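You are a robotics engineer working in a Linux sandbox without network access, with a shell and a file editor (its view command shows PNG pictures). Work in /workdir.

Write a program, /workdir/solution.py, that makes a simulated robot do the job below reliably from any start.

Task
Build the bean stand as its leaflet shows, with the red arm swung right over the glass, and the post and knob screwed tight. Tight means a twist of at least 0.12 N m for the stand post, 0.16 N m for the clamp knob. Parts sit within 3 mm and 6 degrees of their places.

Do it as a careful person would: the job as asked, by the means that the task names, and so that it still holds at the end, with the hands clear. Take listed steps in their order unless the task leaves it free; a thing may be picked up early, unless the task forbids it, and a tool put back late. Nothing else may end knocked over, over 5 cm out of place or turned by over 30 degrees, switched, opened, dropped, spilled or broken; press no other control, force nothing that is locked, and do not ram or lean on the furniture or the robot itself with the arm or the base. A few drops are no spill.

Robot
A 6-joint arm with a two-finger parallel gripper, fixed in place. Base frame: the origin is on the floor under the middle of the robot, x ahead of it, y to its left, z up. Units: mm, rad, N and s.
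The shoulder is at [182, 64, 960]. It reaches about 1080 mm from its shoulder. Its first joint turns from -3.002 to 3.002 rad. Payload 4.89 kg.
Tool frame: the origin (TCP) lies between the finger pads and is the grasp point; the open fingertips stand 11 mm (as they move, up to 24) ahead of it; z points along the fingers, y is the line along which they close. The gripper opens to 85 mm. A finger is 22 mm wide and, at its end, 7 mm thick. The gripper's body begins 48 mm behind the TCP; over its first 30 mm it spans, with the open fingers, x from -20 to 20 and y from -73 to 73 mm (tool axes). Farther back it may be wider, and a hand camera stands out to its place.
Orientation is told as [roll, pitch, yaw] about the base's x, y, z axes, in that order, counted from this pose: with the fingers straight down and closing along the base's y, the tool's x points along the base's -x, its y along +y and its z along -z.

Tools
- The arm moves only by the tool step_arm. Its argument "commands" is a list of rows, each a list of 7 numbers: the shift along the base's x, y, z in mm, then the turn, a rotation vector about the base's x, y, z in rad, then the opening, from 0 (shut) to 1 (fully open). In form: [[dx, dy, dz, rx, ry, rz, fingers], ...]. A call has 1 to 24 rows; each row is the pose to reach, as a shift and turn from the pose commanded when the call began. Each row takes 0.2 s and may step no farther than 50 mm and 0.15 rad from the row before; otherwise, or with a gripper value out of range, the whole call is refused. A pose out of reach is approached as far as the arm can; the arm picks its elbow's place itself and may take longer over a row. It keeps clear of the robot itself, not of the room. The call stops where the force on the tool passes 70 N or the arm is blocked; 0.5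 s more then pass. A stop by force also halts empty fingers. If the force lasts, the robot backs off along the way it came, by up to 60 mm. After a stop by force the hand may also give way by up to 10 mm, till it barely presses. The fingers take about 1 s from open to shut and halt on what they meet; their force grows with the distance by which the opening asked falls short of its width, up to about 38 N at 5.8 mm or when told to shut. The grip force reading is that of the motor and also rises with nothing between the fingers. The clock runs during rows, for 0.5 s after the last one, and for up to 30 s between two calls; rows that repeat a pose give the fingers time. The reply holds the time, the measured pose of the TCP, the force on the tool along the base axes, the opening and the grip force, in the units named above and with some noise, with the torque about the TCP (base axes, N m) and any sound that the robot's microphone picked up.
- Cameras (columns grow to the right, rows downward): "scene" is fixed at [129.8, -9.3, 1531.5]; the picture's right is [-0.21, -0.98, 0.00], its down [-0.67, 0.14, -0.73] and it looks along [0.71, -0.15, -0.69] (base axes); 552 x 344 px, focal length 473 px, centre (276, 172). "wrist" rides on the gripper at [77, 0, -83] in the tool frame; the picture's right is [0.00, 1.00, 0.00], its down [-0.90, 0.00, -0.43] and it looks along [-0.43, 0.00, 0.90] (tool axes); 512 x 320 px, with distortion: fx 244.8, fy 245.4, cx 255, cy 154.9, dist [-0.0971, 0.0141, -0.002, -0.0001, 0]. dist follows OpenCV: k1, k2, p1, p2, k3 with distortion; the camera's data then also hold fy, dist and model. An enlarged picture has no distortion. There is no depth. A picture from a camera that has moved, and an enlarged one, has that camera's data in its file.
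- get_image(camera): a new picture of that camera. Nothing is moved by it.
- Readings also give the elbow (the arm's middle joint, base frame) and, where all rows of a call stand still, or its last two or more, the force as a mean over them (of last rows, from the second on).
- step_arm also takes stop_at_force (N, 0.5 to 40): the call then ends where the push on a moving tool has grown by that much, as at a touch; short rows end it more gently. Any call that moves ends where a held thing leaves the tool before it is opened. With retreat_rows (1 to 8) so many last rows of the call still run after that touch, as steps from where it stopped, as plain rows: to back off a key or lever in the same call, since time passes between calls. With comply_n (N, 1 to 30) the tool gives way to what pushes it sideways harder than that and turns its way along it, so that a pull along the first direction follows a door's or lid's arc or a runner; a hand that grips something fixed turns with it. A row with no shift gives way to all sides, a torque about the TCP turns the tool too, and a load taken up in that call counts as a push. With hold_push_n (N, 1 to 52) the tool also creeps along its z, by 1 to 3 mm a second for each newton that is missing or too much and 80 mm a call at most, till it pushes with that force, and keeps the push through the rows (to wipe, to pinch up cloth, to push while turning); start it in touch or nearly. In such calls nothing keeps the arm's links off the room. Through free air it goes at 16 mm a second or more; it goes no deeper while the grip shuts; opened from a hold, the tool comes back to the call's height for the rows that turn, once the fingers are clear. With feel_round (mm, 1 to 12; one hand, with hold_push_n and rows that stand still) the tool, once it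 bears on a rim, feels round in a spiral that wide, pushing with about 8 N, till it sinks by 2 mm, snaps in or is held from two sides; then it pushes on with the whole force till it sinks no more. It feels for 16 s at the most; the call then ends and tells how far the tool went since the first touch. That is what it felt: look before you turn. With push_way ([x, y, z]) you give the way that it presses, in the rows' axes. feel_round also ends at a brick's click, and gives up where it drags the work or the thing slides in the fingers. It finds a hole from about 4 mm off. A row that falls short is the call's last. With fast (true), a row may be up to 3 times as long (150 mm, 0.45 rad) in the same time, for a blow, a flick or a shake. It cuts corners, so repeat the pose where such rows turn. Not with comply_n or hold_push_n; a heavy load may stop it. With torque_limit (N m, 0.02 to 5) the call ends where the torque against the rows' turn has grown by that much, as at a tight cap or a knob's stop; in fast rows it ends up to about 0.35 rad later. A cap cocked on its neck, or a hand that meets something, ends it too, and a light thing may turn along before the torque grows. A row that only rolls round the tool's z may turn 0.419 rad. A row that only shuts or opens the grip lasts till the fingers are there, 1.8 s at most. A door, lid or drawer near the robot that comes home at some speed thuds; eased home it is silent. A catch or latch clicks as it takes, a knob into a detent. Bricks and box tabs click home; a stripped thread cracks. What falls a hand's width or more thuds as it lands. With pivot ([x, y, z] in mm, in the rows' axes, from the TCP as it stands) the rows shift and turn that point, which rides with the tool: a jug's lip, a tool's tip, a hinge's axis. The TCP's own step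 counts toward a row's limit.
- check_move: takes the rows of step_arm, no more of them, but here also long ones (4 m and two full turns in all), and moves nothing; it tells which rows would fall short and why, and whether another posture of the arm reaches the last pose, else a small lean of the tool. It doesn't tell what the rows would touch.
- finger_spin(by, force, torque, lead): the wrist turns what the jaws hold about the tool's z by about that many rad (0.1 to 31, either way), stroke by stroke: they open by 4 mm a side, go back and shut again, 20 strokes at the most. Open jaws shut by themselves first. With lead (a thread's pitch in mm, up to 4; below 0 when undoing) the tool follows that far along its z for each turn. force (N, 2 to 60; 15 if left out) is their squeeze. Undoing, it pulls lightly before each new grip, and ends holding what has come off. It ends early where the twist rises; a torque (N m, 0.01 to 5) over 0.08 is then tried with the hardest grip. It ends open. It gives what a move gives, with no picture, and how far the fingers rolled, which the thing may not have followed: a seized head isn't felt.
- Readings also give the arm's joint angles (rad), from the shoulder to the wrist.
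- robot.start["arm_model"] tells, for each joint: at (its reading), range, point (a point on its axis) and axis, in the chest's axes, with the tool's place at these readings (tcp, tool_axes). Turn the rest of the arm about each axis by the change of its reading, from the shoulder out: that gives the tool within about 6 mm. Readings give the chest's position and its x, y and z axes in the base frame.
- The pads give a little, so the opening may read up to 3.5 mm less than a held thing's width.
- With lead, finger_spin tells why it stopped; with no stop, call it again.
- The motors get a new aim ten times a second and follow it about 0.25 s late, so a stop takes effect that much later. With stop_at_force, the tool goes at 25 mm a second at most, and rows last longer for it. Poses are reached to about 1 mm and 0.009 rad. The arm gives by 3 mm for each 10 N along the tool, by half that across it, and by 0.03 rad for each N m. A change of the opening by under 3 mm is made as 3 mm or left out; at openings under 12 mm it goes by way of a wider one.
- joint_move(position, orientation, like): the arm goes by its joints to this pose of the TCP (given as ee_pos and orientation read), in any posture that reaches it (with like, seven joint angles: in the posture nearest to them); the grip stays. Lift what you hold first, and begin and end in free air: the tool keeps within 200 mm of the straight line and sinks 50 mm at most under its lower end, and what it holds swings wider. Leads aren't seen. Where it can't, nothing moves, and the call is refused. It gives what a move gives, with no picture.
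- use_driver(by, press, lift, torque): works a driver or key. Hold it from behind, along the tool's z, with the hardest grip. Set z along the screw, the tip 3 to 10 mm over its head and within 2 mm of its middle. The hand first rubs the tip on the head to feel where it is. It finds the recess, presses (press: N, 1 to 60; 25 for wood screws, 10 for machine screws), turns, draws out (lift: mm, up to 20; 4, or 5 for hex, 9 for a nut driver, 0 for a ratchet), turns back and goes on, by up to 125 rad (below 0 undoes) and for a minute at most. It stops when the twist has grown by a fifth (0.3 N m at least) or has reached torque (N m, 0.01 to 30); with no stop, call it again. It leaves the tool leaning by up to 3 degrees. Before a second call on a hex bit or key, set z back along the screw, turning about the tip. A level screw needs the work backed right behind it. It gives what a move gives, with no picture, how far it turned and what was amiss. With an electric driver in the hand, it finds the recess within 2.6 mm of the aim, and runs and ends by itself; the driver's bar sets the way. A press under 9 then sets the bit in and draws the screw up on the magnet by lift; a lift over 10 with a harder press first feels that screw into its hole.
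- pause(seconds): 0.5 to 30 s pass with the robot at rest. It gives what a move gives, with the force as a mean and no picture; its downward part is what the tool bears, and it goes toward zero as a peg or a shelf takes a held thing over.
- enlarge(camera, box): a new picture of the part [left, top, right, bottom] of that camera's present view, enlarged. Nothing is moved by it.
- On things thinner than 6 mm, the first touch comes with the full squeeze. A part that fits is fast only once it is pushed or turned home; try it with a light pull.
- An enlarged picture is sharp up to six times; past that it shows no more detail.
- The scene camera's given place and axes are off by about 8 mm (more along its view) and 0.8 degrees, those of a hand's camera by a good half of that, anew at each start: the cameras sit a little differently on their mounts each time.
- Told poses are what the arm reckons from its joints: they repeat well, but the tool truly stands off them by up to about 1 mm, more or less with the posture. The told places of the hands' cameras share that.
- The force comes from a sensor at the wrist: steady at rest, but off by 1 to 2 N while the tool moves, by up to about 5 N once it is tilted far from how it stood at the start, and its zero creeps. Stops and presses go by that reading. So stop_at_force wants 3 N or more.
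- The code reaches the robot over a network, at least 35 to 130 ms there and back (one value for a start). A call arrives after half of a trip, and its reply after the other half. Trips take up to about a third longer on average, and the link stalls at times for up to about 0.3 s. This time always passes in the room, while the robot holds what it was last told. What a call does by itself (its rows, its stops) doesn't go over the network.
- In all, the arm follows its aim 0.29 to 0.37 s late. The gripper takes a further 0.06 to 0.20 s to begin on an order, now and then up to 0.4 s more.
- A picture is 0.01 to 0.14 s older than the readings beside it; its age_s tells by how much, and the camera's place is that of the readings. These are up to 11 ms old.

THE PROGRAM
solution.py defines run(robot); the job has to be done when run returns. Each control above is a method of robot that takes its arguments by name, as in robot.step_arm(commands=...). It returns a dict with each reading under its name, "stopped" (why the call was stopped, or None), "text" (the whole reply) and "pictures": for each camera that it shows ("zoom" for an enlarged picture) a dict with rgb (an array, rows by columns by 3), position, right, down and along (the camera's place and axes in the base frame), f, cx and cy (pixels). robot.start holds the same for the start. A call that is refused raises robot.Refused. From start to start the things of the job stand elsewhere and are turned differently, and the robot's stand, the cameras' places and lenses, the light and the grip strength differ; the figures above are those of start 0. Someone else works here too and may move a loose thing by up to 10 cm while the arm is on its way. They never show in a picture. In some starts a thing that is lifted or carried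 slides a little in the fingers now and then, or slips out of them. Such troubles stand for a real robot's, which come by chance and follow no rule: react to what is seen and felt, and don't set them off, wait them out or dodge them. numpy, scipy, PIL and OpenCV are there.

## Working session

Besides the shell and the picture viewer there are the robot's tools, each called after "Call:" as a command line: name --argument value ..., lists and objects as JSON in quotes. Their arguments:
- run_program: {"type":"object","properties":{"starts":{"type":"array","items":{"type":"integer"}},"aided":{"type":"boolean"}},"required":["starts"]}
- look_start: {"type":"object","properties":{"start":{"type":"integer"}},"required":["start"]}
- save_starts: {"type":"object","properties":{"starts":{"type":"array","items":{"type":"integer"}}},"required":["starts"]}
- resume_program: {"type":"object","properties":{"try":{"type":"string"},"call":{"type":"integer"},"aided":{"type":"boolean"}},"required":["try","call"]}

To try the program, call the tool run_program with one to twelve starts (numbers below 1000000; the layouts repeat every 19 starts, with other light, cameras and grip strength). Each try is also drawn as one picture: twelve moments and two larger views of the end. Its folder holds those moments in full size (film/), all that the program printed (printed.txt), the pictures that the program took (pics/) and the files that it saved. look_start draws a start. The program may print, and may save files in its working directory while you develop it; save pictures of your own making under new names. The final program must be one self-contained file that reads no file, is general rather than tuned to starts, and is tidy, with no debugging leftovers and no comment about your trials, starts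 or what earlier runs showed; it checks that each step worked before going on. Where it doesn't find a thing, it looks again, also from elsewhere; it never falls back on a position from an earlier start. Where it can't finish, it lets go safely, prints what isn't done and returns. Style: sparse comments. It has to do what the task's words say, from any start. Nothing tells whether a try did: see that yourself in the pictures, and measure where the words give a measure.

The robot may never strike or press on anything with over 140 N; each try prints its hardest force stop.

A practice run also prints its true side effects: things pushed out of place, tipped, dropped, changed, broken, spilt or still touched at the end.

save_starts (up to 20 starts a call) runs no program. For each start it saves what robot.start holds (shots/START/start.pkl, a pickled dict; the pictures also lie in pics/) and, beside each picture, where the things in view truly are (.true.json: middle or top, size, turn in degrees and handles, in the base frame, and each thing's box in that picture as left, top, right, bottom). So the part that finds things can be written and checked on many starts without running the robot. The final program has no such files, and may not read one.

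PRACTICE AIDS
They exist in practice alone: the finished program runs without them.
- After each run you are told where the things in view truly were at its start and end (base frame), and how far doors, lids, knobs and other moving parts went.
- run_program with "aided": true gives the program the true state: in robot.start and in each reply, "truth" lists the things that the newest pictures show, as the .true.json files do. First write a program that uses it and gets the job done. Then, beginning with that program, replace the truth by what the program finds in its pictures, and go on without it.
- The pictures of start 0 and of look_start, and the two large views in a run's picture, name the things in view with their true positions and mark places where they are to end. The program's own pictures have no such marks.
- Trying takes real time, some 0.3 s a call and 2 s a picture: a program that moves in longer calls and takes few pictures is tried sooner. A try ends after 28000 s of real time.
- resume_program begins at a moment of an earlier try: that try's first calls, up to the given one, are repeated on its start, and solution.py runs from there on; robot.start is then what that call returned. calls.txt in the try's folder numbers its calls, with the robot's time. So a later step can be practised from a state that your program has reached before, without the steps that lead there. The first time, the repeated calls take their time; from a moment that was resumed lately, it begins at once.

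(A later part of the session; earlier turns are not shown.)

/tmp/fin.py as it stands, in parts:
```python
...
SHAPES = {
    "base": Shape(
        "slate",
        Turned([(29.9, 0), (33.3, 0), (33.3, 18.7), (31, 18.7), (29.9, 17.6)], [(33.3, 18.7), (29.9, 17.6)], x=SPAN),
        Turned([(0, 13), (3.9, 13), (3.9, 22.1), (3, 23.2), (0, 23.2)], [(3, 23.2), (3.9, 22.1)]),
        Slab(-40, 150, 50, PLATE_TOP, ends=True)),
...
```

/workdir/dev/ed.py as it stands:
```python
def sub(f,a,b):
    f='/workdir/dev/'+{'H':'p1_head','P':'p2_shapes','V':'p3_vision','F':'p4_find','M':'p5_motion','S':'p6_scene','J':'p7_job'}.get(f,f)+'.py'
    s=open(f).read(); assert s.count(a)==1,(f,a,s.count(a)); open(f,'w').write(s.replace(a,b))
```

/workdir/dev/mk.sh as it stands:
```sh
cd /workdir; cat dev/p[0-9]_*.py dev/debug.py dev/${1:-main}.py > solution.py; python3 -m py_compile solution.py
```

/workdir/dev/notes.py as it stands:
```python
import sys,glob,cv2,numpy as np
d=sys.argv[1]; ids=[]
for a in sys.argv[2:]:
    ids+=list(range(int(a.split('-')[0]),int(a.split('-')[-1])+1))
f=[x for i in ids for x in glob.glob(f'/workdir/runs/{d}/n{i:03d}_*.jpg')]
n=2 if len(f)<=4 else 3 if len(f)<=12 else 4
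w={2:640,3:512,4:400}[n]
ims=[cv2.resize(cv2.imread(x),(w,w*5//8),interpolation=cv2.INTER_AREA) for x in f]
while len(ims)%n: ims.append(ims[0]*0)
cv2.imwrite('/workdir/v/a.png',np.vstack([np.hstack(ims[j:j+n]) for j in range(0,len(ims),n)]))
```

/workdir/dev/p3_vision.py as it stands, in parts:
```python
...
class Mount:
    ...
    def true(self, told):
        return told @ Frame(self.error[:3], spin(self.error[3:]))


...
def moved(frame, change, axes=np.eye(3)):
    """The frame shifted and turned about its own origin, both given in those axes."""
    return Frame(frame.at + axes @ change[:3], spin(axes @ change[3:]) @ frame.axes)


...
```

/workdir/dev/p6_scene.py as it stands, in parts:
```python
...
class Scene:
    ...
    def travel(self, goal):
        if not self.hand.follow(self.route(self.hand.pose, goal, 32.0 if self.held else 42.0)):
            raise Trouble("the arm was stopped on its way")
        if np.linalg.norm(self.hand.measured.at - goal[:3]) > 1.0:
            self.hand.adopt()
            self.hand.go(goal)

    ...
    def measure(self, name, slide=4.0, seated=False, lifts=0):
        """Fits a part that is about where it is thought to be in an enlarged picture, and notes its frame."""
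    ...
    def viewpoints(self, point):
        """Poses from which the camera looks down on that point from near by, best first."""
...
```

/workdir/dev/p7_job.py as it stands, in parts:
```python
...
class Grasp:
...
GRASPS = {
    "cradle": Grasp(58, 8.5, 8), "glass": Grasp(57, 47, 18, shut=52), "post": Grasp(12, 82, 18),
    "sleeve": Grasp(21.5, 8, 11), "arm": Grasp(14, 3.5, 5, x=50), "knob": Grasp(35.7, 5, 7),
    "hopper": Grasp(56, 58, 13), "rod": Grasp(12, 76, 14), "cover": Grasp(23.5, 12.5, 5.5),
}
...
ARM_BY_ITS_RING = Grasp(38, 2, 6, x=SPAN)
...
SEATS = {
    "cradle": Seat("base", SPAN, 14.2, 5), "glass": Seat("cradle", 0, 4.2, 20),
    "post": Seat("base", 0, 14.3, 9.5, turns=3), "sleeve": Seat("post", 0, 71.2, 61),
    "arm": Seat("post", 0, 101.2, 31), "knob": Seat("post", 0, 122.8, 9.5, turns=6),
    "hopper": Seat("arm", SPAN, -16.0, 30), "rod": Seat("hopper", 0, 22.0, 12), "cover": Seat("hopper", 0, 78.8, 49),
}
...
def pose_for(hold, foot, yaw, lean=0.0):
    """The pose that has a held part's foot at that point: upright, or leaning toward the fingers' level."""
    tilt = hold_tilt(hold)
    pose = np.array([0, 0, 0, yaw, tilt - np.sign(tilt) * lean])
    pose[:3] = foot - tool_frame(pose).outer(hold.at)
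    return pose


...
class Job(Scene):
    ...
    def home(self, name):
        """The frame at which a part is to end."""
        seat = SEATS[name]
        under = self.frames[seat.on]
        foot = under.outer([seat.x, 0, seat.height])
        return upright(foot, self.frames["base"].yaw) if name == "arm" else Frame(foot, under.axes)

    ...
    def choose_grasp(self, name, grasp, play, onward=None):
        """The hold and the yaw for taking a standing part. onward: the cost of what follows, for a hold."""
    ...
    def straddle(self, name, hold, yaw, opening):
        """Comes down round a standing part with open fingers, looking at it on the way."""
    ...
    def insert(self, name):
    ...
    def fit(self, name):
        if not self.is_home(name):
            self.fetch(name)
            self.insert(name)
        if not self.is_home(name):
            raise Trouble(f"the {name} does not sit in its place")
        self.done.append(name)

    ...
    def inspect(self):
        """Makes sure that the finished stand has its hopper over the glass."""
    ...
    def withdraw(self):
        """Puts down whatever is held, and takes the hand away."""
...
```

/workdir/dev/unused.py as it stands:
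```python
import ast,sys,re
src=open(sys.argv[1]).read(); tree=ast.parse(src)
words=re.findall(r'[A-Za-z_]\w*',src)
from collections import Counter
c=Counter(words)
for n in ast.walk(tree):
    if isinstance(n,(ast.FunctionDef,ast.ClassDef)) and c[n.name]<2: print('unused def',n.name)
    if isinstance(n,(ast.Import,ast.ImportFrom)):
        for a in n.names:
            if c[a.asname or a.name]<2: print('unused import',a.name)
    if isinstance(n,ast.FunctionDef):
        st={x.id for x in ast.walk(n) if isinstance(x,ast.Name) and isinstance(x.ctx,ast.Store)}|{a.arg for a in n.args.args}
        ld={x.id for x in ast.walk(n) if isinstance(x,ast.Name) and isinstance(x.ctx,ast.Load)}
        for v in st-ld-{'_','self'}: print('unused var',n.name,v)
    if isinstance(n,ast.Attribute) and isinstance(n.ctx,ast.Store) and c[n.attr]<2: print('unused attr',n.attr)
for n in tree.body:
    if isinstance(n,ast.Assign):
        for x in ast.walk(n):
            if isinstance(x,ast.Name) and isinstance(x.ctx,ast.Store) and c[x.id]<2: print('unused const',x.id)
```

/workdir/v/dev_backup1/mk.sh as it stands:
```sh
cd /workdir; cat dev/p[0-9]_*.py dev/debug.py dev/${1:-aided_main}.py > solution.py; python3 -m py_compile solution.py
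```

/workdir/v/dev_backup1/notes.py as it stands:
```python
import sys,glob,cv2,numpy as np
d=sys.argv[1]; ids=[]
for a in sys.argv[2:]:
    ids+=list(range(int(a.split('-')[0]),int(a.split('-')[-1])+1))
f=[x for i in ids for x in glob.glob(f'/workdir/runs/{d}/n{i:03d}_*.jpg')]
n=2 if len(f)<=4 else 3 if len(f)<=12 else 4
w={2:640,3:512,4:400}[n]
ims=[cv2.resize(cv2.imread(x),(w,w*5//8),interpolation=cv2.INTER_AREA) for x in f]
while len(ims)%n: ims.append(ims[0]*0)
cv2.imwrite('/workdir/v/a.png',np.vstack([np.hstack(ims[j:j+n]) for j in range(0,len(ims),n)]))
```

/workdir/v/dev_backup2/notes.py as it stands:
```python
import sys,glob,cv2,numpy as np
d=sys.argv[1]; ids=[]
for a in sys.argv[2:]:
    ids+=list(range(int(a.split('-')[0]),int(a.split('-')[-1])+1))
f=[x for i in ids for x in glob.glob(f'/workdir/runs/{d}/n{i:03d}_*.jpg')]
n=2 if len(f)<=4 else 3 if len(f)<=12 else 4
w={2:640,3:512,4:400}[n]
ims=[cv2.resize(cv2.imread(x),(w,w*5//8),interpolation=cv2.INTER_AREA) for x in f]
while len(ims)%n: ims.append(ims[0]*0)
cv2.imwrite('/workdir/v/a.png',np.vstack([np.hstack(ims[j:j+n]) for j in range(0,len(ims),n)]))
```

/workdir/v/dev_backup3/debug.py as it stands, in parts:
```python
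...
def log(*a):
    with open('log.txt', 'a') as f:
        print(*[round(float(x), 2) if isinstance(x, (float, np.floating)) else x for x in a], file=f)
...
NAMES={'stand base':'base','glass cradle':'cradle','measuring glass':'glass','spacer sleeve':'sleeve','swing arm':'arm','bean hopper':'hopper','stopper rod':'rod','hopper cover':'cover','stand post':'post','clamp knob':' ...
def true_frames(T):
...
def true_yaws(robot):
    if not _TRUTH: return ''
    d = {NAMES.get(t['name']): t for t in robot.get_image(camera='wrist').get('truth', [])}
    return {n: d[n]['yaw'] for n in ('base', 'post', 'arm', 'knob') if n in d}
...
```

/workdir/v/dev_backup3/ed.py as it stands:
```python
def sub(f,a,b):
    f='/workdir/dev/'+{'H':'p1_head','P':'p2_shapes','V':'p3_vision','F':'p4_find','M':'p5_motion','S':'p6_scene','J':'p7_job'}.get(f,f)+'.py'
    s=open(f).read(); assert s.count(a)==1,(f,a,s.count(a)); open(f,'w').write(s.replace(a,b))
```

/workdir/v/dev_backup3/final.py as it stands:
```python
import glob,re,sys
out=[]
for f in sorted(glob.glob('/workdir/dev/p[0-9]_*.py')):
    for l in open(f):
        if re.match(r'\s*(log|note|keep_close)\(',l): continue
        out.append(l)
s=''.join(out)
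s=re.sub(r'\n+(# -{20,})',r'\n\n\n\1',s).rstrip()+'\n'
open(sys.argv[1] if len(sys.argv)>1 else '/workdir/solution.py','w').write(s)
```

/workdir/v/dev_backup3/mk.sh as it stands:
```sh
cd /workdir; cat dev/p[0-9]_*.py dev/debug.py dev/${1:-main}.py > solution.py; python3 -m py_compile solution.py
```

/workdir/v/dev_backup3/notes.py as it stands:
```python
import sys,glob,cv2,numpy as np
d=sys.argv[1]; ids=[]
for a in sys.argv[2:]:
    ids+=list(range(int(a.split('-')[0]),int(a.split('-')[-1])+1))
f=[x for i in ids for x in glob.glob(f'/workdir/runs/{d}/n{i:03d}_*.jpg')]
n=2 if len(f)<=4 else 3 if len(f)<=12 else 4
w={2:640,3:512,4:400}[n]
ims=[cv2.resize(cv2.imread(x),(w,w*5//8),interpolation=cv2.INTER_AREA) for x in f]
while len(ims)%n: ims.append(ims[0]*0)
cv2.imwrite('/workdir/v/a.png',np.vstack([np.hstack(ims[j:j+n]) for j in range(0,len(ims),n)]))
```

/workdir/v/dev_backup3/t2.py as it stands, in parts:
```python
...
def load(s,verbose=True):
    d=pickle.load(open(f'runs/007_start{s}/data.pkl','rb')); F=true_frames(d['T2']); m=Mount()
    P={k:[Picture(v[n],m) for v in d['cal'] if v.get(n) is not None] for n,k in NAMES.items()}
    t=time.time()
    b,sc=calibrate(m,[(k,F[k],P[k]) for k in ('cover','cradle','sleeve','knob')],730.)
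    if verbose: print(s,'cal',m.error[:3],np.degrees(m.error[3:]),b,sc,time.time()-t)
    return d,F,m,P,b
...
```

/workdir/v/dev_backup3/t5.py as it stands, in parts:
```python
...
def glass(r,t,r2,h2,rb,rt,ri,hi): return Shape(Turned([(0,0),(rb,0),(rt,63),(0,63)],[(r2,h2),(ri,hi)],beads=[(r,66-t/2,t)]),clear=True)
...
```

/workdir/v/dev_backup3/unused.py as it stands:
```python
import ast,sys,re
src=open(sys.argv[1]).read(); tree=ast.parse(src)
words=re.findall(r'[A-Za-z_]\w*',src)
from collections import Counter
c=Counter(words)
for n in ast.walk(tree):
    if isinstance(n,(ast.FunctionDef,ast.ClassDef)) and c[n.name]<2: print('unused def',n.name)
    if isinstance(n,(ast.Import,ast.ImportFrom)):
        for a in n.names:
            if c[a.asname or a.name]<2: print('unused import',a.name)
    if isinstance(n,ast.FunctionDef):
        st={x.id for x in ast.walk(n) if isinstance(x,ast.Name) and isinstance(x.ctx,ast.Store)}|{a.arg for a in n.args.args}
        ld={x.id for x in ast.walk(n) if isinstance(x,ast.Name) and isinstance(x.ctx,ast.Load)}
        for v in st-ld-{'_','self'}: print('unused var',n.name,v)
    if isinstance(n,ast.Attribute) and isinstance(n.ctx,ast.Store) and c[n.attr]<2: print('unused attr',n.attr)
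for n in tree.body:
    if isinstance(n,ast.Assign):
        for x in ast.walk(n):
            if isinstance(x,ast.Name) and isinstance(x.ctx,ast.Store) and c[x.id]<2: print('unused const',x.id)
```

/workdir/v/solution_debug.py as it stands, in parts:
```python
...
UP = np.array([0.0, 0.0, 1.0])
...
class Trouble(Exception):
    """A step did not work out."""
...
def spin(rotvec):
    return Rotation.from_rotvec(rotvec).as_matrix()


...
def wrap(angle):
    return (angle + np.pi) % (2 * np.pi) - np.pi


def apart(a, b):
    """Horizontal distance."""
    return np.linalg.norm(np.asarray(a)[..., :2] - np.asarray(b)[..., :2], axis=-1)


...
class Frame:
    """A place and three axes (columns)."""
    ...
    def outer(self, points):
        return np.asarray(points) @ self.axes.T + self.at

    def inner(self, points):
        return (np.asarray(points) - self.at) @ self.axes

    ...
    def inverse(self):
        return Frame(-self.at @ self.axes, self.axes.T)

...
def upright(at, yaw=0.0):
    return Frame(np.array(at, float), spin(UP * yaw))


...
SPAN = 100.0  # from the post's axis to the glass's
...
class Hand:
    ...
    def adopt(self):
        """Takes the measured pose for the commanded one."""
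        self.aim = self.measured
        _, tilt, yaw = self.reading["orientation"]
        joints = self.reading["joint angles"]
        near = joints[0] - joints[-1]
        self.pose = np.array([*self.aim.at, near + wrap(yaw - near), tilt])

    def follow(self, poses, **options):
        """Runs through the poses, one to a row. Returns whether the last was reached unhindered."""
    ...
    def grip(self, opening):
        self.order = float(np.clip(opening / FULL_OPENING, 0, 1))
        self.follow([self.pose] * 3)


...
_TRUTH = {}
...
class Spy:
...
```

```bash
cd /workdir; mkdir -p v/dev_backup4; cp dev/p*.py v/dev_backup4/; cat > /tmp/e.py <<'EOF'
import sys; sys.path.insert(0,'/workdir/dev')
from ed import sub
sub('J','''ARM_BY_ITS_HUB = Grasp(26, 6, 8)
''','''ARM_BY_ITS_HUB = Grasp(26, 6, 8)
COVER_WITH_THE_HOPPER = Grasp(56.5, -7, 9)
''')
sub('J','''    def swing_arm(self, lead=0.0):
        """Swings the arm over the glass, and by the lead beyond. Returns whether it had to be moved."""
        hand, more = self.hand, 0.0
''','''    # ---- swinging the arm

    def swing(self, angle):
        """Takes what stands between the open fingers, and by it swings the arm about the post."""
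        hand, hub, opening = self.hand, self.frames["arm"].at, self.hand.opening
        hand.grip(0)
        arc = [np.array([*upright(hub, turn).outer(hand.pose[:3] - hub), hand.pose[3] + turn, hand.pose[4]])
               for turn in np.linspace(0, angle, 6)]
        hand.follow(arc + arc[-1:], stop_at_force=6)
        log("swung", np.degrees(angle), hand.reading["contact_force"], hand.opening)
        hand.grip(opening)
        for name in self.done[self.done.index("arm"):]:
            self.frames[name] = upright(hub, angle) @ upright(hub).inverse() @ self.frames[name]

    def swing_arm(self, lead=0.0):
        """Swings the arm over the glass, and by the lead beyond. Returns whether it had to be moved."""
        more = 0.0
''')
sub('J','''            hand.grip(0)
            off = wrap(self.home("arm").yaw + lead - self.frames["arm"].yaw)
            arc = [pose_for(hold, self.frames["arm"].at, hand.pose[3] + turn) for turn in np.linspace(0, off + more, 6)]
            hand.follow(arc + arc[-1:], stop_at_force=6)
            hand.grip(ARM_BY_ITS_RING.width + 14)
            self.frames["arm"] = moved(self.frames["arm"], np.array([0, 0, 0, 0, 0, off]))
''','''            self.swing(wrap(self.home("arm").yaw + lead - self.frames["arm"].yaw) + more)
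''')
sub('J','''        raise Trouble("the arm does not stay over the glass")

    # ---- the whole
''','''        raise Trouble("the arm does not stay over the glass")

    def keep_over_glass(self, name, grasp, leeway):
        """Makes sure that the hopper is still over the glass, or else swings it back by the part fitted last."""
        for attempt in range(4):
            for pose in self.viewpoints(self.frames["hopper"].outer(UP * 40))[:1]:
                self.travel(pose)
            aside = self.measure("base").inner(self.measure("hopper").at)[1]
            log("hopper aside", aside, self.frames["base"].inner(self.measure(name).at), self.frames["base"].inner(self.measure("arm").outer([SPAN, 0, 0])), true_offsets(self.robot))
            if abs(aside) < leeway + 0.2 * attempt:
                return
            self.straddle(name, *self.choose_grasp(name, grasp, 14), grasp.width + 14)
            self.swing(-(aside + 0.6 * np.sign(aside)) / SPAN)
        raise Trouble("the hopper does not stay over the glass")

    # ---- the whole
''')
sub('J','''    def inspect(self):
        """Makes sure that the finished stand has its hopper over the glass."""
        for pose in self.viewpoints(self.frames["cover"].at - UP * 40)[:1]:
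            self.travel(pose)
        seat = self.measure("base").outer([SPAN, 0, 0])
        off = apart(self.measure("cover").at, seat)
        log("inspected", off, self.frames["base"].inner(self.frames["cover"].at), true_yaws(self.robot))
        if off > 4:
            raise Trouble("the hopper is not over the glass")

''','')
sub('J','''    steps = [(None, "finding the parts", job.begin)]
    for name in SEATS:
        steps.append((name, f"fitting the {name}", partial(job.fit, name)))
        if name == "post":
            steps.append((name, "screwing the post tight", partial(job.tighten, name)))
        if name == "knob":
            steps.append((name, "clamping the arm over the glass", job.clamp_arm))
    steps.append(("cover", "checking the whole", job.inspect))
''','''    after = {
        "post": ("screwing the post tight", partial(job.tighten, "post")),
        "knob": ("clamping the arm over the glass", job.clamp_arm),
        "rod": ("checking the hopper's place", partial(job.keep_over_glass, "rod", GRASPS["rod"], 1.2)),
        "cover": ("the last check", partial(job.keep_over_glass, "cover", COVER_WITH_THE_HOPPER, 2.0)),
    }
    steps = [(None, "finding the parts", job.begin)]
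    for name in SEATS:
        steps.append((name, f"fitting the {name}", partial(job.fit, name)))
        if name in after:
            steps.append((name, *after[name]))
''')
EOF
python3 /tmp/e.py
cat >> dev/debug.py <<'EOF'
def true_offsets(robot):
    if not _TRUTH: return ''
    T = robot.get_image(camera='scene').get('truth', [])
    d = {NAMES.get(t['name']): t for t in T}
    if 'base' not in d: return ''
    b = true_frames(T)['base']
    return {n: b.inner(np.array([*d[n]['centre'][:2], 0.]))[:2].round(1).tolist() for n in ('cradle', 'post', 'arm', 'hopper', 'rod', 'cover') if n in d}, [d[n]['yaw'] for n in ('base', 'post', 'arm', 'knob') if n in d]
EOF
cat dev/main.py; grep -E "calibrated|measure (base|cradle|glass|post|sleeve|arm|knob)" runs/041_start67/log.txt | cut -c1-120 | tail -32; python3 - <<'EOF'
import pickle,json,glob
d=pickle.load(open('/workdir/runs/041_start67/survey2.pkl','rb')); print(d.keys(), d['frames']['base'])
print(open(sorted(glob.glob('/workdir/shots/*/*.true.json')+glob.glob('/workdir/shots/*/pics/*.true.json'))[0]).read()[:600])
EOF
```

```text
_run = run
def run(robot):
    try:
        _run(Spy(robot))
    except Exception as e:
        log(traceback.format_exc()); print('FAILED', repr(e))
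  [13] measure post [643.17  -7.54 733.47] 0.58 [0. 0.] [2.37 1.66 0.11]
  [14] measure post [643.13  -7.28 733.77] 0.49 [0. 0.] [-0.04  0.26  0.29]
  [15] measure base [871.91 -21.4  730.5 ] 0.71 [0. 0.] [-0.33  0.7   0.04]
  [18] measure post [872.35 -21.19 744.74] 0.56 [0. 0.] [ 0.43  0.21 -0.05]
  [19] measure post [872.27 -20.93 745.23] 0.6 [0. 0.] [-0.08  0.26  0.48]
  [20] measure base [871.19 -20.81 730.6 ] 0.72 [0. 0.] [-0.72  0.59  0.1 ]
  [21] measure post [872.4  -20.91 745.07] 0.59 [0. 0.] [ 1.2  -0.1   0.18]
  [22] measure sleeve [ 890.28 -277.33  730.45] 0.93 [0. 0.] [-0.52  1.47  0.08]
  [23] measure sleeve [ 890.68 -277.17  730.55] 0.93 [0. 0.] [0.4  0.17 0.1 ]
  [24] measure post [872.29 -21.35 744.85] 0.59 [0. 0.] [-0.11 -0.44 -0.23]
  [27] measure sleeve [872.68 -20.59 816.35] 0.93 [0. 0.] [0.39 0.76 0.3 ]
  [28] measure arm [746.09 -67.65 730.45] 0.89 [0. 0.] [1.09 0.74 0.08]
  [29] measure arm [746.58 -67.35 730.49] 0.95 [0. 0.] [0.49 0.3  0.04]
  [30] measure base [870.96 -21.41 730.65] 0.43 [0. 0.] [-0.23 -0.6   0.05]
  [31] measure post [872.09 -21.33 745.31] 0.87 [0. 0.] [0.03 0.62 0.41]
  [34] measure arm [872.   -22.02 846.32] 0.74 [1.23 1.08] [-0.1  -0.69 -0.19]
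  [35] measure knob [ 702.16 -155.33  730.34] 0.78 [0. 0.] [-1.04  1.87 -0.02]
  [36] measure knob [ 702.8  -154.84  730.31] 0.8 [0. 0.] [ 0.64  0.49 -0.03]
  [37] measure post [872.44 -21.25 744.96] 0.49 [0. 0.] [ 0.35  0.08 -0.34]
  [40] measure knob [872.18 -20.73 868.74] 0.53 [0. 0.] [-0.26  0.52  0.97]
  [41] measure base [870.28 -21.83 730.61] 0.58 [0. 0.] [-0.68 -0.42 -0.04]
  [42] measure arm [871.54 -21.56 845.54] 0.99 [ 1.74 -1.23] [0.23 0.87 0.26]
  [43] measure arm [871.97 -21.66 845.47] 0.96 [ 1.75 -1.31] [ 0.43 -0.1  -0.08]
  [44] measure base [870.6  -21.64 730.58] 0.66 [0. 0.] [ 0.32  0.19 -0.03]
  [45] measure arm [871.51 -21.51 844.84] 0.92 [ 1.61 -0.94] [-0.78 -0.04  0.4 ]
  [46] measure knob [872.42 -20.91 867.57] 0.61 [0. 0.] [ 0.61  0.04 -1.1 ]
  [47] measure base [872.12 -21.63 730.57] 0.63 [0. 0.] [ 1.52  0.01 -0.01]
  [48] measure knob [872.18 -20.73 867.75] 0.56 [0. 0.] [-1.41  0.73  0.06]
  [49] measure base [870.36 -21.6  730.49] 0.6 [0. 0.] [-1.76  0.02 -0.09]
  [50] measure arm [871.47 -21.62 843.99] 0.92 [ 1.53 -0.45] [ 0.2  -0.14  0.25]
  [53] measure arm [871.39 -21.85 844.35] 0.96 [ 1.14 -0.07] [-0.08 -0.24  0.36]
  [70] measure base [870.71 -22.56 730.5 ] 0.63 [0. 0.] [ 0.35 -0.95  0.02]
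dict_keys(['rows', 'T', 'pivot', 'error', 'bench', 'white', 'done', 'frames', 'fixtures']) (array([868.43331089, -22.37017957, 730.36576365]), array([[ 0.71377386,  0.70037624,  0.        ],
       [-0.70037624,  0.71377386,  0.        ],
       [ 0.        ,  0.        ,  1.        ]]))
{"time_s": 0.0, "things": [{"name": "stand base", "centre": [928.0, 89.0, 741.0], "size": [190.0, 100.0, 23.0], "yaw": -51.0, "tilt": 0, "foot_top_z": [730.0, 753.0], "box": [110, 163, 203, 232]}, {"name": "glass cradle", "centre": [988.0, -206.0, 742.0], "size": [58.0, 58.0, 24.0], "yaw": -1.0, "tilt": 0, "foot_top_z": [730.0, 754.0], "box": [266, 147, 290, 170]}, {"name": "measuring glass", "centre": [1019.0, -63.0, 763.0], "size": [58.0, 58.0, 66.0], "yaw": -11.0, "tilt": 0, "foot_top_z": [730.0, 796.0], "box": [205, 134, 229, 168]}, {"name": "spacer sleeve", "centre": [940.0, -95.0, 745.0]
```

```bash
cd /workdir; cat > dev/nudge_main.py <<'EOF'
def run(robot):
    robot = Spy(robot)
    try:
        d = pickle.load(open('/workdir/runs/041_start67/survey2.pkl', 'rb'))
        job = Job(robot)
        job.mount.error, job.bench, job.white, job.fixtures = d['error'], d['bench'], d['white'], d['fixtures']
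        job.frames = {n: Frame(*f) for n, f in d['frames'].items()}
        job.free_spots = np.array([[700., 0, job.bench]])
        job.frames['base'] = upright([870.36, -21.6, 730.49], np.radians(-45.5))
        for n in list(SEATS)[:-1]:
            job.frames[n] = job.home(n); job.done.append(n)
        lean = spin([np.radians(1.3), np.radians(1.6), 0])
        job.frames['hopper'] = Frame(np.array([937.6, -93.6, 826.0]), lean)
        job.frames['rod'] = Frame(np.array([937.84, -93.71, 848.89]), lean)
        job.frames['arm'] = upright([871.39, -21.85, 844.35], np.radians(-47))
        _TRUTH['x'] = dict(name='x', centre=[0, 0, 0])
        job.hand.adopt()
        for name, grasp, leeway in (("rod", GRASPS["rod"], 1.2), ("cover", COVER_WITH_THE_HOPPER, 2.0)):
            if name == 'cover':
                job.fit('cover')
            for k in (0, 0.045, -0.04):
                log("=====", name, k)
                if k:
                    job.straddle(name, *job.choose_grasp(name, grasp, 14), grasp.width + 14)
                    job.swing(k)
                job.keep_over_glass(name, grasp, leeway)
        job.withdraw()
    except Exception as e:
        log(traceback.format_exc()); print('FAILED', repr(e))
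EOF
sh dev/mk.sh nudge_main; sed -n 400,405p runs/041_start67/calls.txt; head -3 runs/041_start67/calls.txt
```

```text
400 877.6 s step_arm
401 880.2 s step_arm
402 882.2 s step_arm
403 882.3 s enlarge
404 884.4 s step_arm
405 888.6 s step_arm
1 1.6 s step_arm
2 4.5 s step_arm
3 4.6 s get_image
```

Call:
resume_program --try "041_start67" --call 403 --aided true

```text
start 67: the program ran to its end; ended at 882 s after 0 calls; force stops 0; side effects: none; picture: runs/042_start67/film.png
truly, at the start (base frame, mm): stand base middle [911.0, -59.0, 741.0], turned -46.0 degrees; glass cradle middle [997.0, -252.0, 742.0], turned -117.0 degrees; measuring glass middle [897.0, -190.0, 763.0], turned 51.0 degrees; spacer sleeve middle [891.0, -276.0, 745.0], turned 66.0 degrees; swing arm middle [776.0, -111.0, 741.0], turned -58.0 degrees; bean hopper middle [610.0, -60.0, 772.0], turned -106.0 degrees; stopper rod middle [684.0, 34.0, 806.0], turned -45.0 degrees; hopper cover middle [786.0, -289.0, 742.0], turned -111.0 degrees; stand post middle [643.0, -7.0, 800.0], turned -45.0 degrees; clamp knob middle [703.0, -154.0, 741.0], turned -168.0 degrees; green bulb adapter middle [549.0, 122.0, 777.0], turned -45.0 degrees; blue bulb middle [489.0, 183.0, 772.0], turned -45.0 degrees; blue bulb adapter middle [493.0, 66.0, 777.0], turned -45.0 degrees; red bulb middle [432.0, 127.0, 772.0], turned -45.0 degrees; yellow bulb adapter middle [428.0, 244.0, 777.0], turned -45.0 degrees; dome night light middle [371.0, 187.0, 773.0], turned -45.0 degrees
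truly, at the end (base frame, mm): stand base middle [911.0, -59.0, 741.0], turned -46.0 degrees; glass cradle middle [942.0, -92.0, 756.0], turned -100.0 degrees; measuring glass middle [941.0, -92.0, 781.0], turned 58.0 degrees; spacer sleeve middle [873.0, -20.0, 830.0], turned 91.0 degrees; swing arm middle [909.0, -59.0, 854.0], turned -48.0 degrees; bean hopper middle [940.0, -93.0, 868.0], turned -80.0 degrees; stopper rod middle [940.0, -94.0, 900.0], turned -50.0 degrees; hopper cover middle [786.0, -289.0, 742.0], turned -111.0 degrees; stand post middle [873.0, -20.0, 810.0], turned -109.0 degrees; clamp knob middle [873.0, -20.0, 878.0], turned -147.0 degrees; bean stand leaflet middle [1009.0, 103.0, 863.0], turned -49.0 degrees; lens box middle [1057.0, -315.0, 739.0], turned 43.0 degrees; fuse box middle [990.0, -382.0, 739.0], turned 39.0 degrees; parcel tape roll middle [1266.0, -92.0, 754.0], turned 135.0 degrees; brown mailer left inner wall middle [1052.0, -407.0, 731.0], turned to 0.0 degrees (shut 90.0, open 0.0)
truly, parts that move: brown mailer left back ear turns from 90 (shut) to 0 (open) degrees: 0 at the start, 0 to 0 on the way, 0 at the end; brown mailer left inner wall turns from 90 (shut) to 0 (open) degrees: 0 at the start, 0 to 0 on the way, 0 at the end
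FAILED KeyError('wrist')
```

```bash
cd /workdir; sed -i "s/^        job = Job(robot)/        robot.start['pictures']['wrist'] = robot.get_image(camera='wrist')['pictures']['wrist']\n        job = Job(robot)/" dev/nudge_main.py; sh dev/mk.sh nudge_main
```

```text
(no output)
```

Call:
resume_program --try "041_start67" --call 403 --aided true

```text
start 67: the program ran to its end; ended at 903 s after 20 calls; force stops 0; side effects: none; picture: runs/043_start67/film.png
truly, at the start (base frame, mm): stand base middle [911.0, -59.0, 741.0], turned -46.0 degrees; glass cradle middle [997.0, -252.0, 742.0], turned -117.0 degrees; measuring glass middle [897.0, -190.0, 763.0], turned 51.0 degrees; spacer sleeve middle [891.0, -276.0, 745.0], turned 66.0 degrees; swing arm middle [776.0, -111.0, 741.0], turned -58.0 degrees; bean hopper middle [610.0, -60.0, 772.0], turned -106.0 degrees; stopper rod middle [684.0, 34.0, 806.0], turned -45.0 degrees; hopper cover middle [786.0, -289.0, 742.0], turned -111.0 degrees; stand post middle [643.0, -7.0, 800.0], turned -45.0 degrees; clamp knob middle [703.0, -154.0, 741.0], turned -168.0 degrees; green bulb adapter middle [549.0, 122.0, 777.0], turned -45.0 degrees; blue bulb middle [489.0, 183.0, 772.0], turned -45.0 degrees; blue bulb adapter middle [493.0, 66.0, 777.0], turned -45.0 degrees; red bulb middle [432.0, 127.0, 772.0], turned -45.0 degrees; yellow bulb adapter middle [428.0, 244.0, 777.0], turned -45.0 degrees; dome night light middle [371.0, 187.0, 773.0], turned -45.0 degrees
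truly, at the end (base frame, mm): stand base middle [911.0, -59.0, 741.0], turned -46.0 degrees; glass cradle middle [942.0, -92.0, 756.0], turned -100.0 degrees; measuring glass middle [941.0, -92.0, 781.0], turned 58.0 degrees; spacer sleeve middle [873.0, -20.0, 830.0], turned 92.0 degrees; swing arm middle [910.0, -58.0, 854.0], turned -47.0 degrees; bean hopper middle [942.0, -92.0, 868.0], turned -79.0 degrees; stopper rod middle [943.0, -92.0, 900.0], turned -49.0 degrees; hopper cover middle [786.0, -289.0, 742.0], turned -111.0 degrees; stand post middle [873.0, -20.0, 810.0], turned -109.0 degrees; clamp knob middle [873.0, -20.0, 878.0], turned -147.0 degrees; bean stand leaflet middle [1009.0, 103.0, 863.0], turned -49.0 degrees; lens box middle [1057.0, -315.0, 739.0], turned 43.0 degrees; fuse box middle [990.0, -382.0, 739.0], turned 39.0 degrees; parcel tape roll middle [1266.0, -92.0, 754.0], turned 135.0 degrees; brown mailer left inner wall middle [1052.0, -407.0, 731.0], turned to 0.0 degrees (shut 90.0, open 0.0)
truly, parts that move: brown mailer left inner wall turns from 90 (shut) to 0 (open) degrees: 0 at the start, 0 to 0 on the way, 0 at the end; brown mailer left wall top turns from 90 (shut) to 0 (open) degrees: 0 at the start, 0 to 0 on the way, 0 at the end
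FAILED Trouble('the arm is not where it was expected')
```

```bash
cd /workdir; cat runs/043_start67/log.txt | cut -c1-400; ls runs/043_start67; python3 dev/notes.py 043_start67 1-9
```

```text
===== rod 0
  [1] measure base [870.66 -22.36 730.48] 0.56 [0. 0.] [ 0.3  -0.76 -0.01]
  [2] measure hopper [938.04 -93.17 825.7 ] 0.83 [ 1.82 -1.6 ] [-0.44  0.64 -0.29]
  [3] measure rod [938.12 -93.23 849.06] 0.76 [ 1.46 -1.31] [-0.6   0.69  0.18]
  [4] measure arm [870.05 -23.34 844.52] 0.32 [-0.49  0.15] [-1.64 -0.73  0.18]
hopper aside -2.36 [ 97.82  -2.35 118.58] [100.23  -3.13 114.82] ({'cradle': [100.3, -0.6], 'post': [0.5, -0.2], 'arm': [53.6, -1.4], 'hopper': [99.6, -2.8], 'rod': [100.3, -3.5], 'cover': [133.6, -249.7]}, [-46.0, -109.0, -48.0, -147.0])
  [5] measure rod [937.67 -93.53 849.16] 0.76 [ 1.49 -1.26] [-0.45 -0.3   0.09]
swung 1.7 [-1.0, -0.6, -0.4] 11.6
  [6] measure base [870.63 -22.12 730.44] 0.52 [0. 0.] [-0.03  0.24 -0.04]
  [7] measure hopper [939.67 -91.66 825.51] 0.82 [ 2.01 -1.3 ] [-0.37 -0.77 -0.16]
  [8] measure rod [940.49 -91.46 849.22] 0.74 [ 1.69 -1.04] [ 0.8 -0.2  0.1]
  [9] measure arm [869.98 -23.43 844.55] 0.2 [-0.59  0.13] [-0.04 -0.34  0.07]
Traceback (most recent call last):
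  File "solution.py", line 2085, in run
    job.keep_over_glass(name, grasp, leeway)
    ~~~~~~~~~~~~~~~~~~~^^^^^^^^^^^^^^^^^^^^^
  File "solution.py", line 1896, in keep_over_glass
    log("hopper aside", aside, self.frames["base"].inner(self.measure(name).at), self.frames["base"].inner(self.measure("arm").outer([SPAN, 0, 0])), true_offsets(self.robot))
                                                                                                           ~~~~~~~~~~~~^^^^^^^
  File "solution.py", line 1140, in measure
    raise Trouble(f"the {name} is not where it was expected")
<run_path>.Trouble: the arm is not where it was expected

calls.txt
film
film.png
log.txt
n001_measure_base.jpg
n002_measure_hopper.jpg
n003_measure_rod.jpg
n004_measure_arm.jpg
n005_measure_rod.jpg
n006_measure_base.jpg
n007_measure_hopper.jpg
n008_measure_rod.jpg
n009_measure_arm.jpg
pics
printed.txt
solution.py
texts.txt
```

View /workdir/v/a.png

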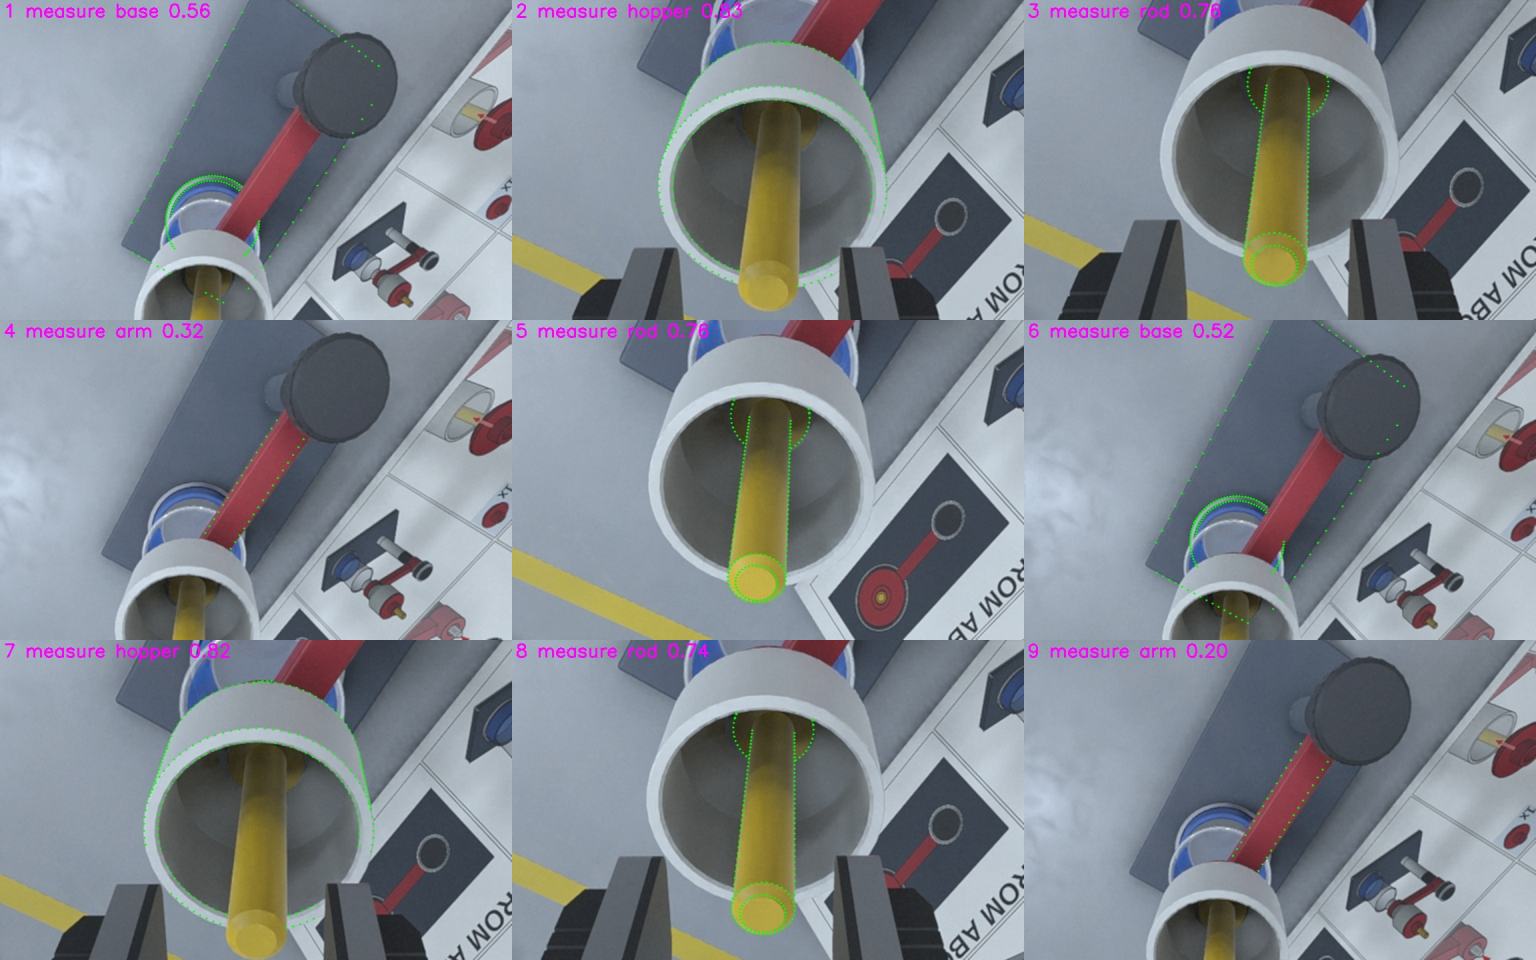

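```bash
cd /workdir; cat > /tmp/e.py <<'EOF'
import sys; sys.path.insert(0,'/workdir/dev')
from ed import sub
sub('J',''', self.frames["base"].inner(self.measure(name).at), self.frames["base"].inner(self.measure("arm").outer([SPAN, 0, 0])), true_offsets''',''', self.frames["base"].inner(self.frames["hopper"].outer(UP * 42)), true_offsets''')
sub('P','''np.arange(8, 110, 2.0)])''','''np.arange(8, 110, 2.0), np.arange(110, 220, 5.0)])''')
EOF
python3 /tmp/e.py; sh dev/mk.sh nudge_main
```

```text
(no output)
```

Call:
resume_program --try "041_start67" --call 403 --aided true

```text
start 67: the program ran to its end; ended at 1060 s after 128 calls; force stops 0; side effects: none; picture: runs/044_start67/film.png
truly, at the start (base frame, mm): stand base middle [911.0, -59.0, 741.0], turned -46.0 degrees; glass cradle middle [997.0, -252.0, 742.0], turned -117.0 degrees; measuring glass middle [897.0, -190.0, 763.0], turned 51.0 degrees; spacer sleeve middle [891.0, -276.0, 745.0], turned 66.0 degrees; swing arm middle [776.0, -111.0, 741.0], turned -58.0 degrees; bean hopper middle [610.0, -60.0, 772.0], turned -106.0 degrees; stopper rod middle [684.0, 34.0, 806.0], turned -45.0 degrees; hopper cover middle [786.0, -289.0, 742.0], turned -111.0 degrees; stand post middle [643.0, -7.0, 800.0], turned -45.0 degrees; clamp knob middle [703.0, -154.0, 741.0], turned -168.0 degrees; green bulb adapter middle [549.0, 122.0, 777.0], turned -45.0 degrees; blue bulb middle [489.0, 183.0, 772.0], turned -45.0 degrees; blue bulb adapter middle [493.0, 66.0, 777.0], turned -45.0 degrees; red bulb middle [432.0, 127.0, 772.0], turned -45.0 degrees; yellow bulb adapter middle [428.0, 244.0, 777.0], turned -45.0 degrees; dome night light middle [371.0, 187.0, 773.0],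 turned -45.0 degrees
truly, at the end (base frame, mm): stand base middle [911.0, -59.0, 741.0], turned -46.0 degrees; glass cradle middle [942.0, -92.0, 756.0], turned -100.0 degrees; measuring glass middle [941.0, -92.0, 781.0], turned 58.0 degrees; spacer sleeve middle [873.0, -20.0, 830.0], turned 93.0 degrees; swing arm middle [910.0, -58.0, 854.0], turned -46.0 degrees; bean hopper middle [943.0, -91.0, 868.0], turned -77.0 degrees; stopper rod middle [944.0, -92.0, 900.0], turned -47.0 degrees; hopper cover middle [945.0, -92.0, 917.0], turned -60.0 degrees; stand post middle [873.0, -20.0, 810.0], turned -109.0 degrees; clamp knob middle [873.0, -20.0, 878.0], turned -147.0 degrees; bean stand leaflet middle [1009.0, 103.0, 863.0], turned -49.0 degrees; lens box middle [1057.0, -315.0, 739.0], turned 43.0 degrees
truly, parts that move: brown mailer left inner wall turns from 90 (shut) to 0 (open) degrees: 0 at the start, 0 to 0 on the way, 0 at the end; brown mailer left wall top turns from 90 (shut) to 0 (open) degrees: 0 at the start, 0 to 0 on the way, 0 at the end; brown mailer left front ear turns from 90 (shut) to 0 (open) degrees: -0 at the start, -0 to -0 on the way, -0 at the end; brown mailer left outer wall turns from 90 (shut) to 0 (open) degrees: -0 at the start, -0 to -0 on the way, -0 at the end; brown mailer left back ear turns from 90 (shut) to 0 (open) degrees: 0 at the start, 0 to 0 on the way, 0 at the end; brown mailer left lid wing turns from 90 (shut) to 0 (open) degrees: 0 at the start, 0 to 0 on the way, 0 at the end
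```

```bash
cd /workdir; cat runs/044_start67/log.txt | cut -c1-300
```

```text
===== rod 0
  [1] measure base [870.64 -22.34 730.47] 0.66 [0. 0.] [ 0.28 -0.74 -0.02]
  [2] measure hopper [938.15 -93.15 825.65] 0.82 [ 1.78 -1.62] [-0.3   0.65 -0.32]
hopper aside -2.27 [ 99.57  -2.18 137.15] ({'cradle': [100.3, -0.6], 'post': [0.5, -0.2], 'arm': [53.6, -1.4], 'hopper': [99.6, -2.8], 'rod': [100.3, -3.5], 'cover': [133.6, -249.7]}, [-46.0, -109.0, -48.0, -147.0])
  [3] measure rod [937.7  -93.53 849.06] 0.78 [ 1.52 -1.24] [-1.    0.38  0.2 ]
swung 1.64 [-1.5, -0.1, -0.3] 11.6
  [4] measure base [870.69 -22.25 730.46] 0.64 [0. 0.] [ 0.05  0.09 -0.01]
  [5] measure hopper [939.3  -92.12 825.52] 0.86 [ 1.92 -1.4 ] [-0.85 -0.95 -0.13]
hopper aside -0.76 [ 99.64  -0.49 137.03] ({'cradle': [100.3, -0.6], 'post': [0.5, -0.2], 'arm': [53.6, -1.4], 'hopper': [99.6, -1.3], 'rod': [101.0, 0.1], 'cover': [133.6, -249.7]}, [-46.0, -109.0, -47.0, -147.0])
===== rod 0.04
  [6] measure rod [939.76 -92.61 849.06] 0.72 [ 1.74 -1.03] [ 0.05 -1.05  0.01]
swung 2.58 [-0.5, -0.9, -0.3] 11.6
  [7] measure base [870.93 -22.65 730.48] 0.61 [0. 0.] [ 0.24 -0.4   0.02]
  [8] measure hopper [942.16 -89.93 825.51] 0.8 [ 2.22 -1.13] [-0.48 -0.56 -0.03]
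hopper aside 2.87 [ 99.67   3.44 136.99] ({'cradle': [100.3, -0.6], 'post': [0.5, -0.2], 'arm': [53.6, 1.4], 'hopper': [100.2, 2.2], 'rod': [101.6, 3.6], 'cover': [133.6, -249.7]}, [-46.0, -109.0, -45.0, -147.0])
  [9] measure rod [942.83 -90.18 849.32] 0.76 [ 1.89 -0.72] [-0.3  -0.34  0.23]
swung -1.99 [-0.7, -0.2, -0.8] 11.6
  [10] measure base [870.52 -22.45 730.44] 0.6 [0. 0.] [-0.42  0.2  -0.04]
  [11] measure hopper [940.9  -92.   825.44] 0.84 [ 2.14 -1.3 ] [ 1.56  0.17 -0.02]
hopper aside 0.72 [100.73   1.16 136.97] ({'cradle': [100.3, -0.6], 'post': [0.5, -0.2], 'arm': [52.9, 0.7], 'hopper': [101.0, 0.1], 'rod': [102.4, 0.1], 'cover': [133.6, -249.7]}, [-46.0, -109.0, -45.0, -147.0])
===== rod -0.04
  [12] measure rod [940.92 -93.28 849.04] 0.76 [ 1.73 -0.87] [ 0.92 -0.84 -0.23]
swung -2.29 [-0.3, 0.1, -0.5] 11.6
  [13] measure base [870.55 -22.62 730.44] 0.65 [0. 0.] [ 0.03 -0.17  0.  ]
  [14] measure hopper [938.42 -94.6  825.29] 0.88 [ 1.64 -1.75] [ 0.23  0.21 -0.15]
hopper aside -2.89 [100.65  -2.95 136.82] ({'cradle': [100.3, -0.6], 'post': [0.5, -0.2], 'arm': [53.6, -1.4], 'hopper': [101.0, -4.1], 'rod': [102.5, -4.1], 'cover': [133.6, -249.7]}, [-46.0, -109.0, -47.0, -147.0])
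  [15] measure rod [938.09 -96.33 849.26] 0.73 [ 1.19 -1.36] [-0.07 -0.23  0.22]
swung 2.0 [-1.1, -0.4, -0.5] 11.6
  [16] measure base [870.48 -22.37 730.46] 0.63 [0. 0.] [-0.07  0.25  0.03]
  [17] measure hopper [939.8  -93.59 825.35] 0.86 [ 1.78 -1.66] [-0.99 -1.59  0.03]
hopper aside -1.29 [101.16  -1.23 136.85] ({'cradle': [100.3, -0.6], 'post': [0.5, -0.2], 'arm': [53.6, -1.4], 'hopper': [101.7, -2.0], 'rod': [102.4, -1.3], 'cover': [133.6, -249.7]}, [-46.0, -109.0, -47.0, -147.0])
  [18] measure cover [ 784.84 -289.8   730.12] 0.87 [0. 0.] [-0.36  2.2  -0.25]
  neighbour cover 0.64
  [19] measure cover [ 785.76 -289.89  730.28] 0.78 [0. 0.] [ 0.92 -0.09  0.16]
gripped cover [-0.37  0.66  0.19] 23.9 36.7 [-1.08 -0.15]
  [20] measure hopper [939.43 -94.25 826.05] 0.78 [ 1.73 -1.42] [-0.38 -0.66  0.7 ]
  [21] measure rod [940.82 -94.51 848.93] 0.83 [ 1.33 -1.33] [ 0.3  -0.77 -0.35]
  [22] hold cover [ 962.23 -137.24  968.22] 0.92 [-0.85  0.2  -0.85] [ 0.08  0.57 -0.01]
  [23] hold cover [941.82 -96.81 957.61] 0.96 [ 0.1   0.02 -0.13] [ 0.05  0.12 -0.01]
over seat cover [-0.41  0.23  4.64] [-0.26 -0.16]
inserted cover 0 [0.37 0.63 1.76] [-0.1, -0.4, 1.3]
  [24] measure cover [941.46 -96.01 904.64] 0.86 [ 1.31 -1.35] [-0.34  0.18 -0.15]
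placed cover [-0.34  0.18 -0.15] [ 1.31 -1.35] -0.0 [102.26  -1.83 174.18] {'base': -46.0, 'post': -109.0, 'arm': -47.0, 'knob': -147.0}
===== cover 0
  [25] measure base [870.31 -22.22 730.39] 0.59 [0. 0.] [-0.17  0.15 -0.08]
  [26] measure hopper [939.41 -94.32 825.99] 0.94 [ 1.74 -1.39] [ 0.21 -0.17  0.02]
hopper aside -2.0 [101.46  -1.81 137.57] ({'cradle': [100.3, -0.6], 'post': [0.5, -0.2], 'arm': [53.6, -1.4], 'hopper': [101.7, -2.0], 'rod': [103.1, -2.0], 'cover': [102.4, -2.7]}, [-46.0, -109.0, -47.0, -147.0])
===== cover 0.04
  [27] measure cover [941.5  -95.69 904.56] 0.88 [ 1.21 -1.5 ] [ 0.27  0.23 -0.  ]
swung 2.58 [-0.9, -1.0, -0.1] 56.4
  [28] measure base [870.8  -22.22 730.35] 0.61 [0. 0.] [ 0.48 -0.   -0.04]
  [29] measure hopper [940.37 -92.01 826.54] 0.91 [ 2.42 -0.47] [-2.67 -0.8   0.59]
hopper aside 0.0 [100.04   1.01 138.15] ({'cradle': [100.3, -0.6], 'post': [0.5, -0.2], 'arm': [53.6, -0.0], 'hopper': [100.2, 0.8], 'rod': [101.7, 0.8], 'cover': [102.4, 1.5]}, [-46.0, -109.0, -46.0, -147.0])
===== cover -0.04
  [30] measure cover [944.66 -92.88 904.79] 0.84 [ 1.27 -1.1 ] [-0.53 -0.4   0.27]
swung -2.29 [0.1, 0.2, -1.1] 56.8
  [31] measure base [870.7  -22.46 730.32] 0.61 [0. 0.] [-0.09 -0.24 -0.03]
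  [32] measure hopper [938.45 -95.24 826.19] 0.91 [ 2.1  -0.96] [ 0.99 -0.33 -0.32]
hopper aside -3.44 [100.96  -2.85 137.83] ({'cradle': [100.3, -0.6], 'post': [0.5, -0.2], 'arm': [53.6, -1.4], 'hopper': [101.7, -3.4], 'rod': [102.4, -2.7], 'cover': [102.4, -2.7]}, [-46.0, -109.0, -47.0, -147.0])
  [33] measure cover [941.62 -95.91 904.85] 0.88 [ 1.26 -1.33] [-0.11  0.04  0.09]
swung 2.31 [-0.8, -1.1, -0.6] 56.4
  [34] measure base [870.8  -22.43 730.31] 0.61 [0. 0.] [ 0.09  0.03 -0.01]
  [35] measure hopper [940.09 -92.23 826.55] 0.88 [ 2.67 -0.7 ] [-1.34  0.23  0.37]
hopper aside -0.24 [100.1    0.78 138.19] ({'cradle': [100.3, -0.6], 'post': [0.5, -0.2], 'arm': [53.6, -0.0], 'hopper': [100.2, 0.8], 'rod': [101.7, 0.8], 'cover': [102.4, 1.5]}, [-46.0, -109.0, -46.0, -147.0])
```

```bash
cd /workdir; cat > /tmp/e.py <<'EOF'
import sys; sys.path.insert(0,'/workdir/dev')
from ed import sub
sub('J','''        for attempt in range(4):
            for pose in self.viewpoints(self.frames["hopper"].outer(UP * 40))[:1]:
                self.travel(pose)
            aside = self.measure("base").inner(self.measure("hopper").at)[1]
''','''        middle = SHAPES["hopper"].middle
        for attempt in range(4):
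            for pose in self.viewpoints(self.frames["hopper"].outer(middle))[:1]:
                self.travel(pose)
            aside = self.measure("base").inner(self.measure("hopper", 6.0).outer(middle))[1]
''')
sub('J','''leeway + 0.2 * attempt''','''leeway + 0.3 * attempt''')
sub('J','''(aside + 0.6 * np.sign(aside))''','''(aside + PLAY * np.sign(aside))''')
sub('J','''COVER_WITH_THE_HOPPER, 2.0)''','''COVER_WITH_THE_HOPPER, 1.8)''')
sub('J','''ATTEMPTS = 5
''','''PLAY = 0.8  # of the hopper and the rod in the arm's ring
ATTEMPTS = 5
''')
EOF
python3 /tmp/e.py; sh dev/mk.sh; python3 dev/final.py /tmp/fin.py; awk 'length>120' /tmp/fin.py; python3 dev/unused.py /tmp/fin.py
```

```text
unused def __matmul__
unused var edges eye
```

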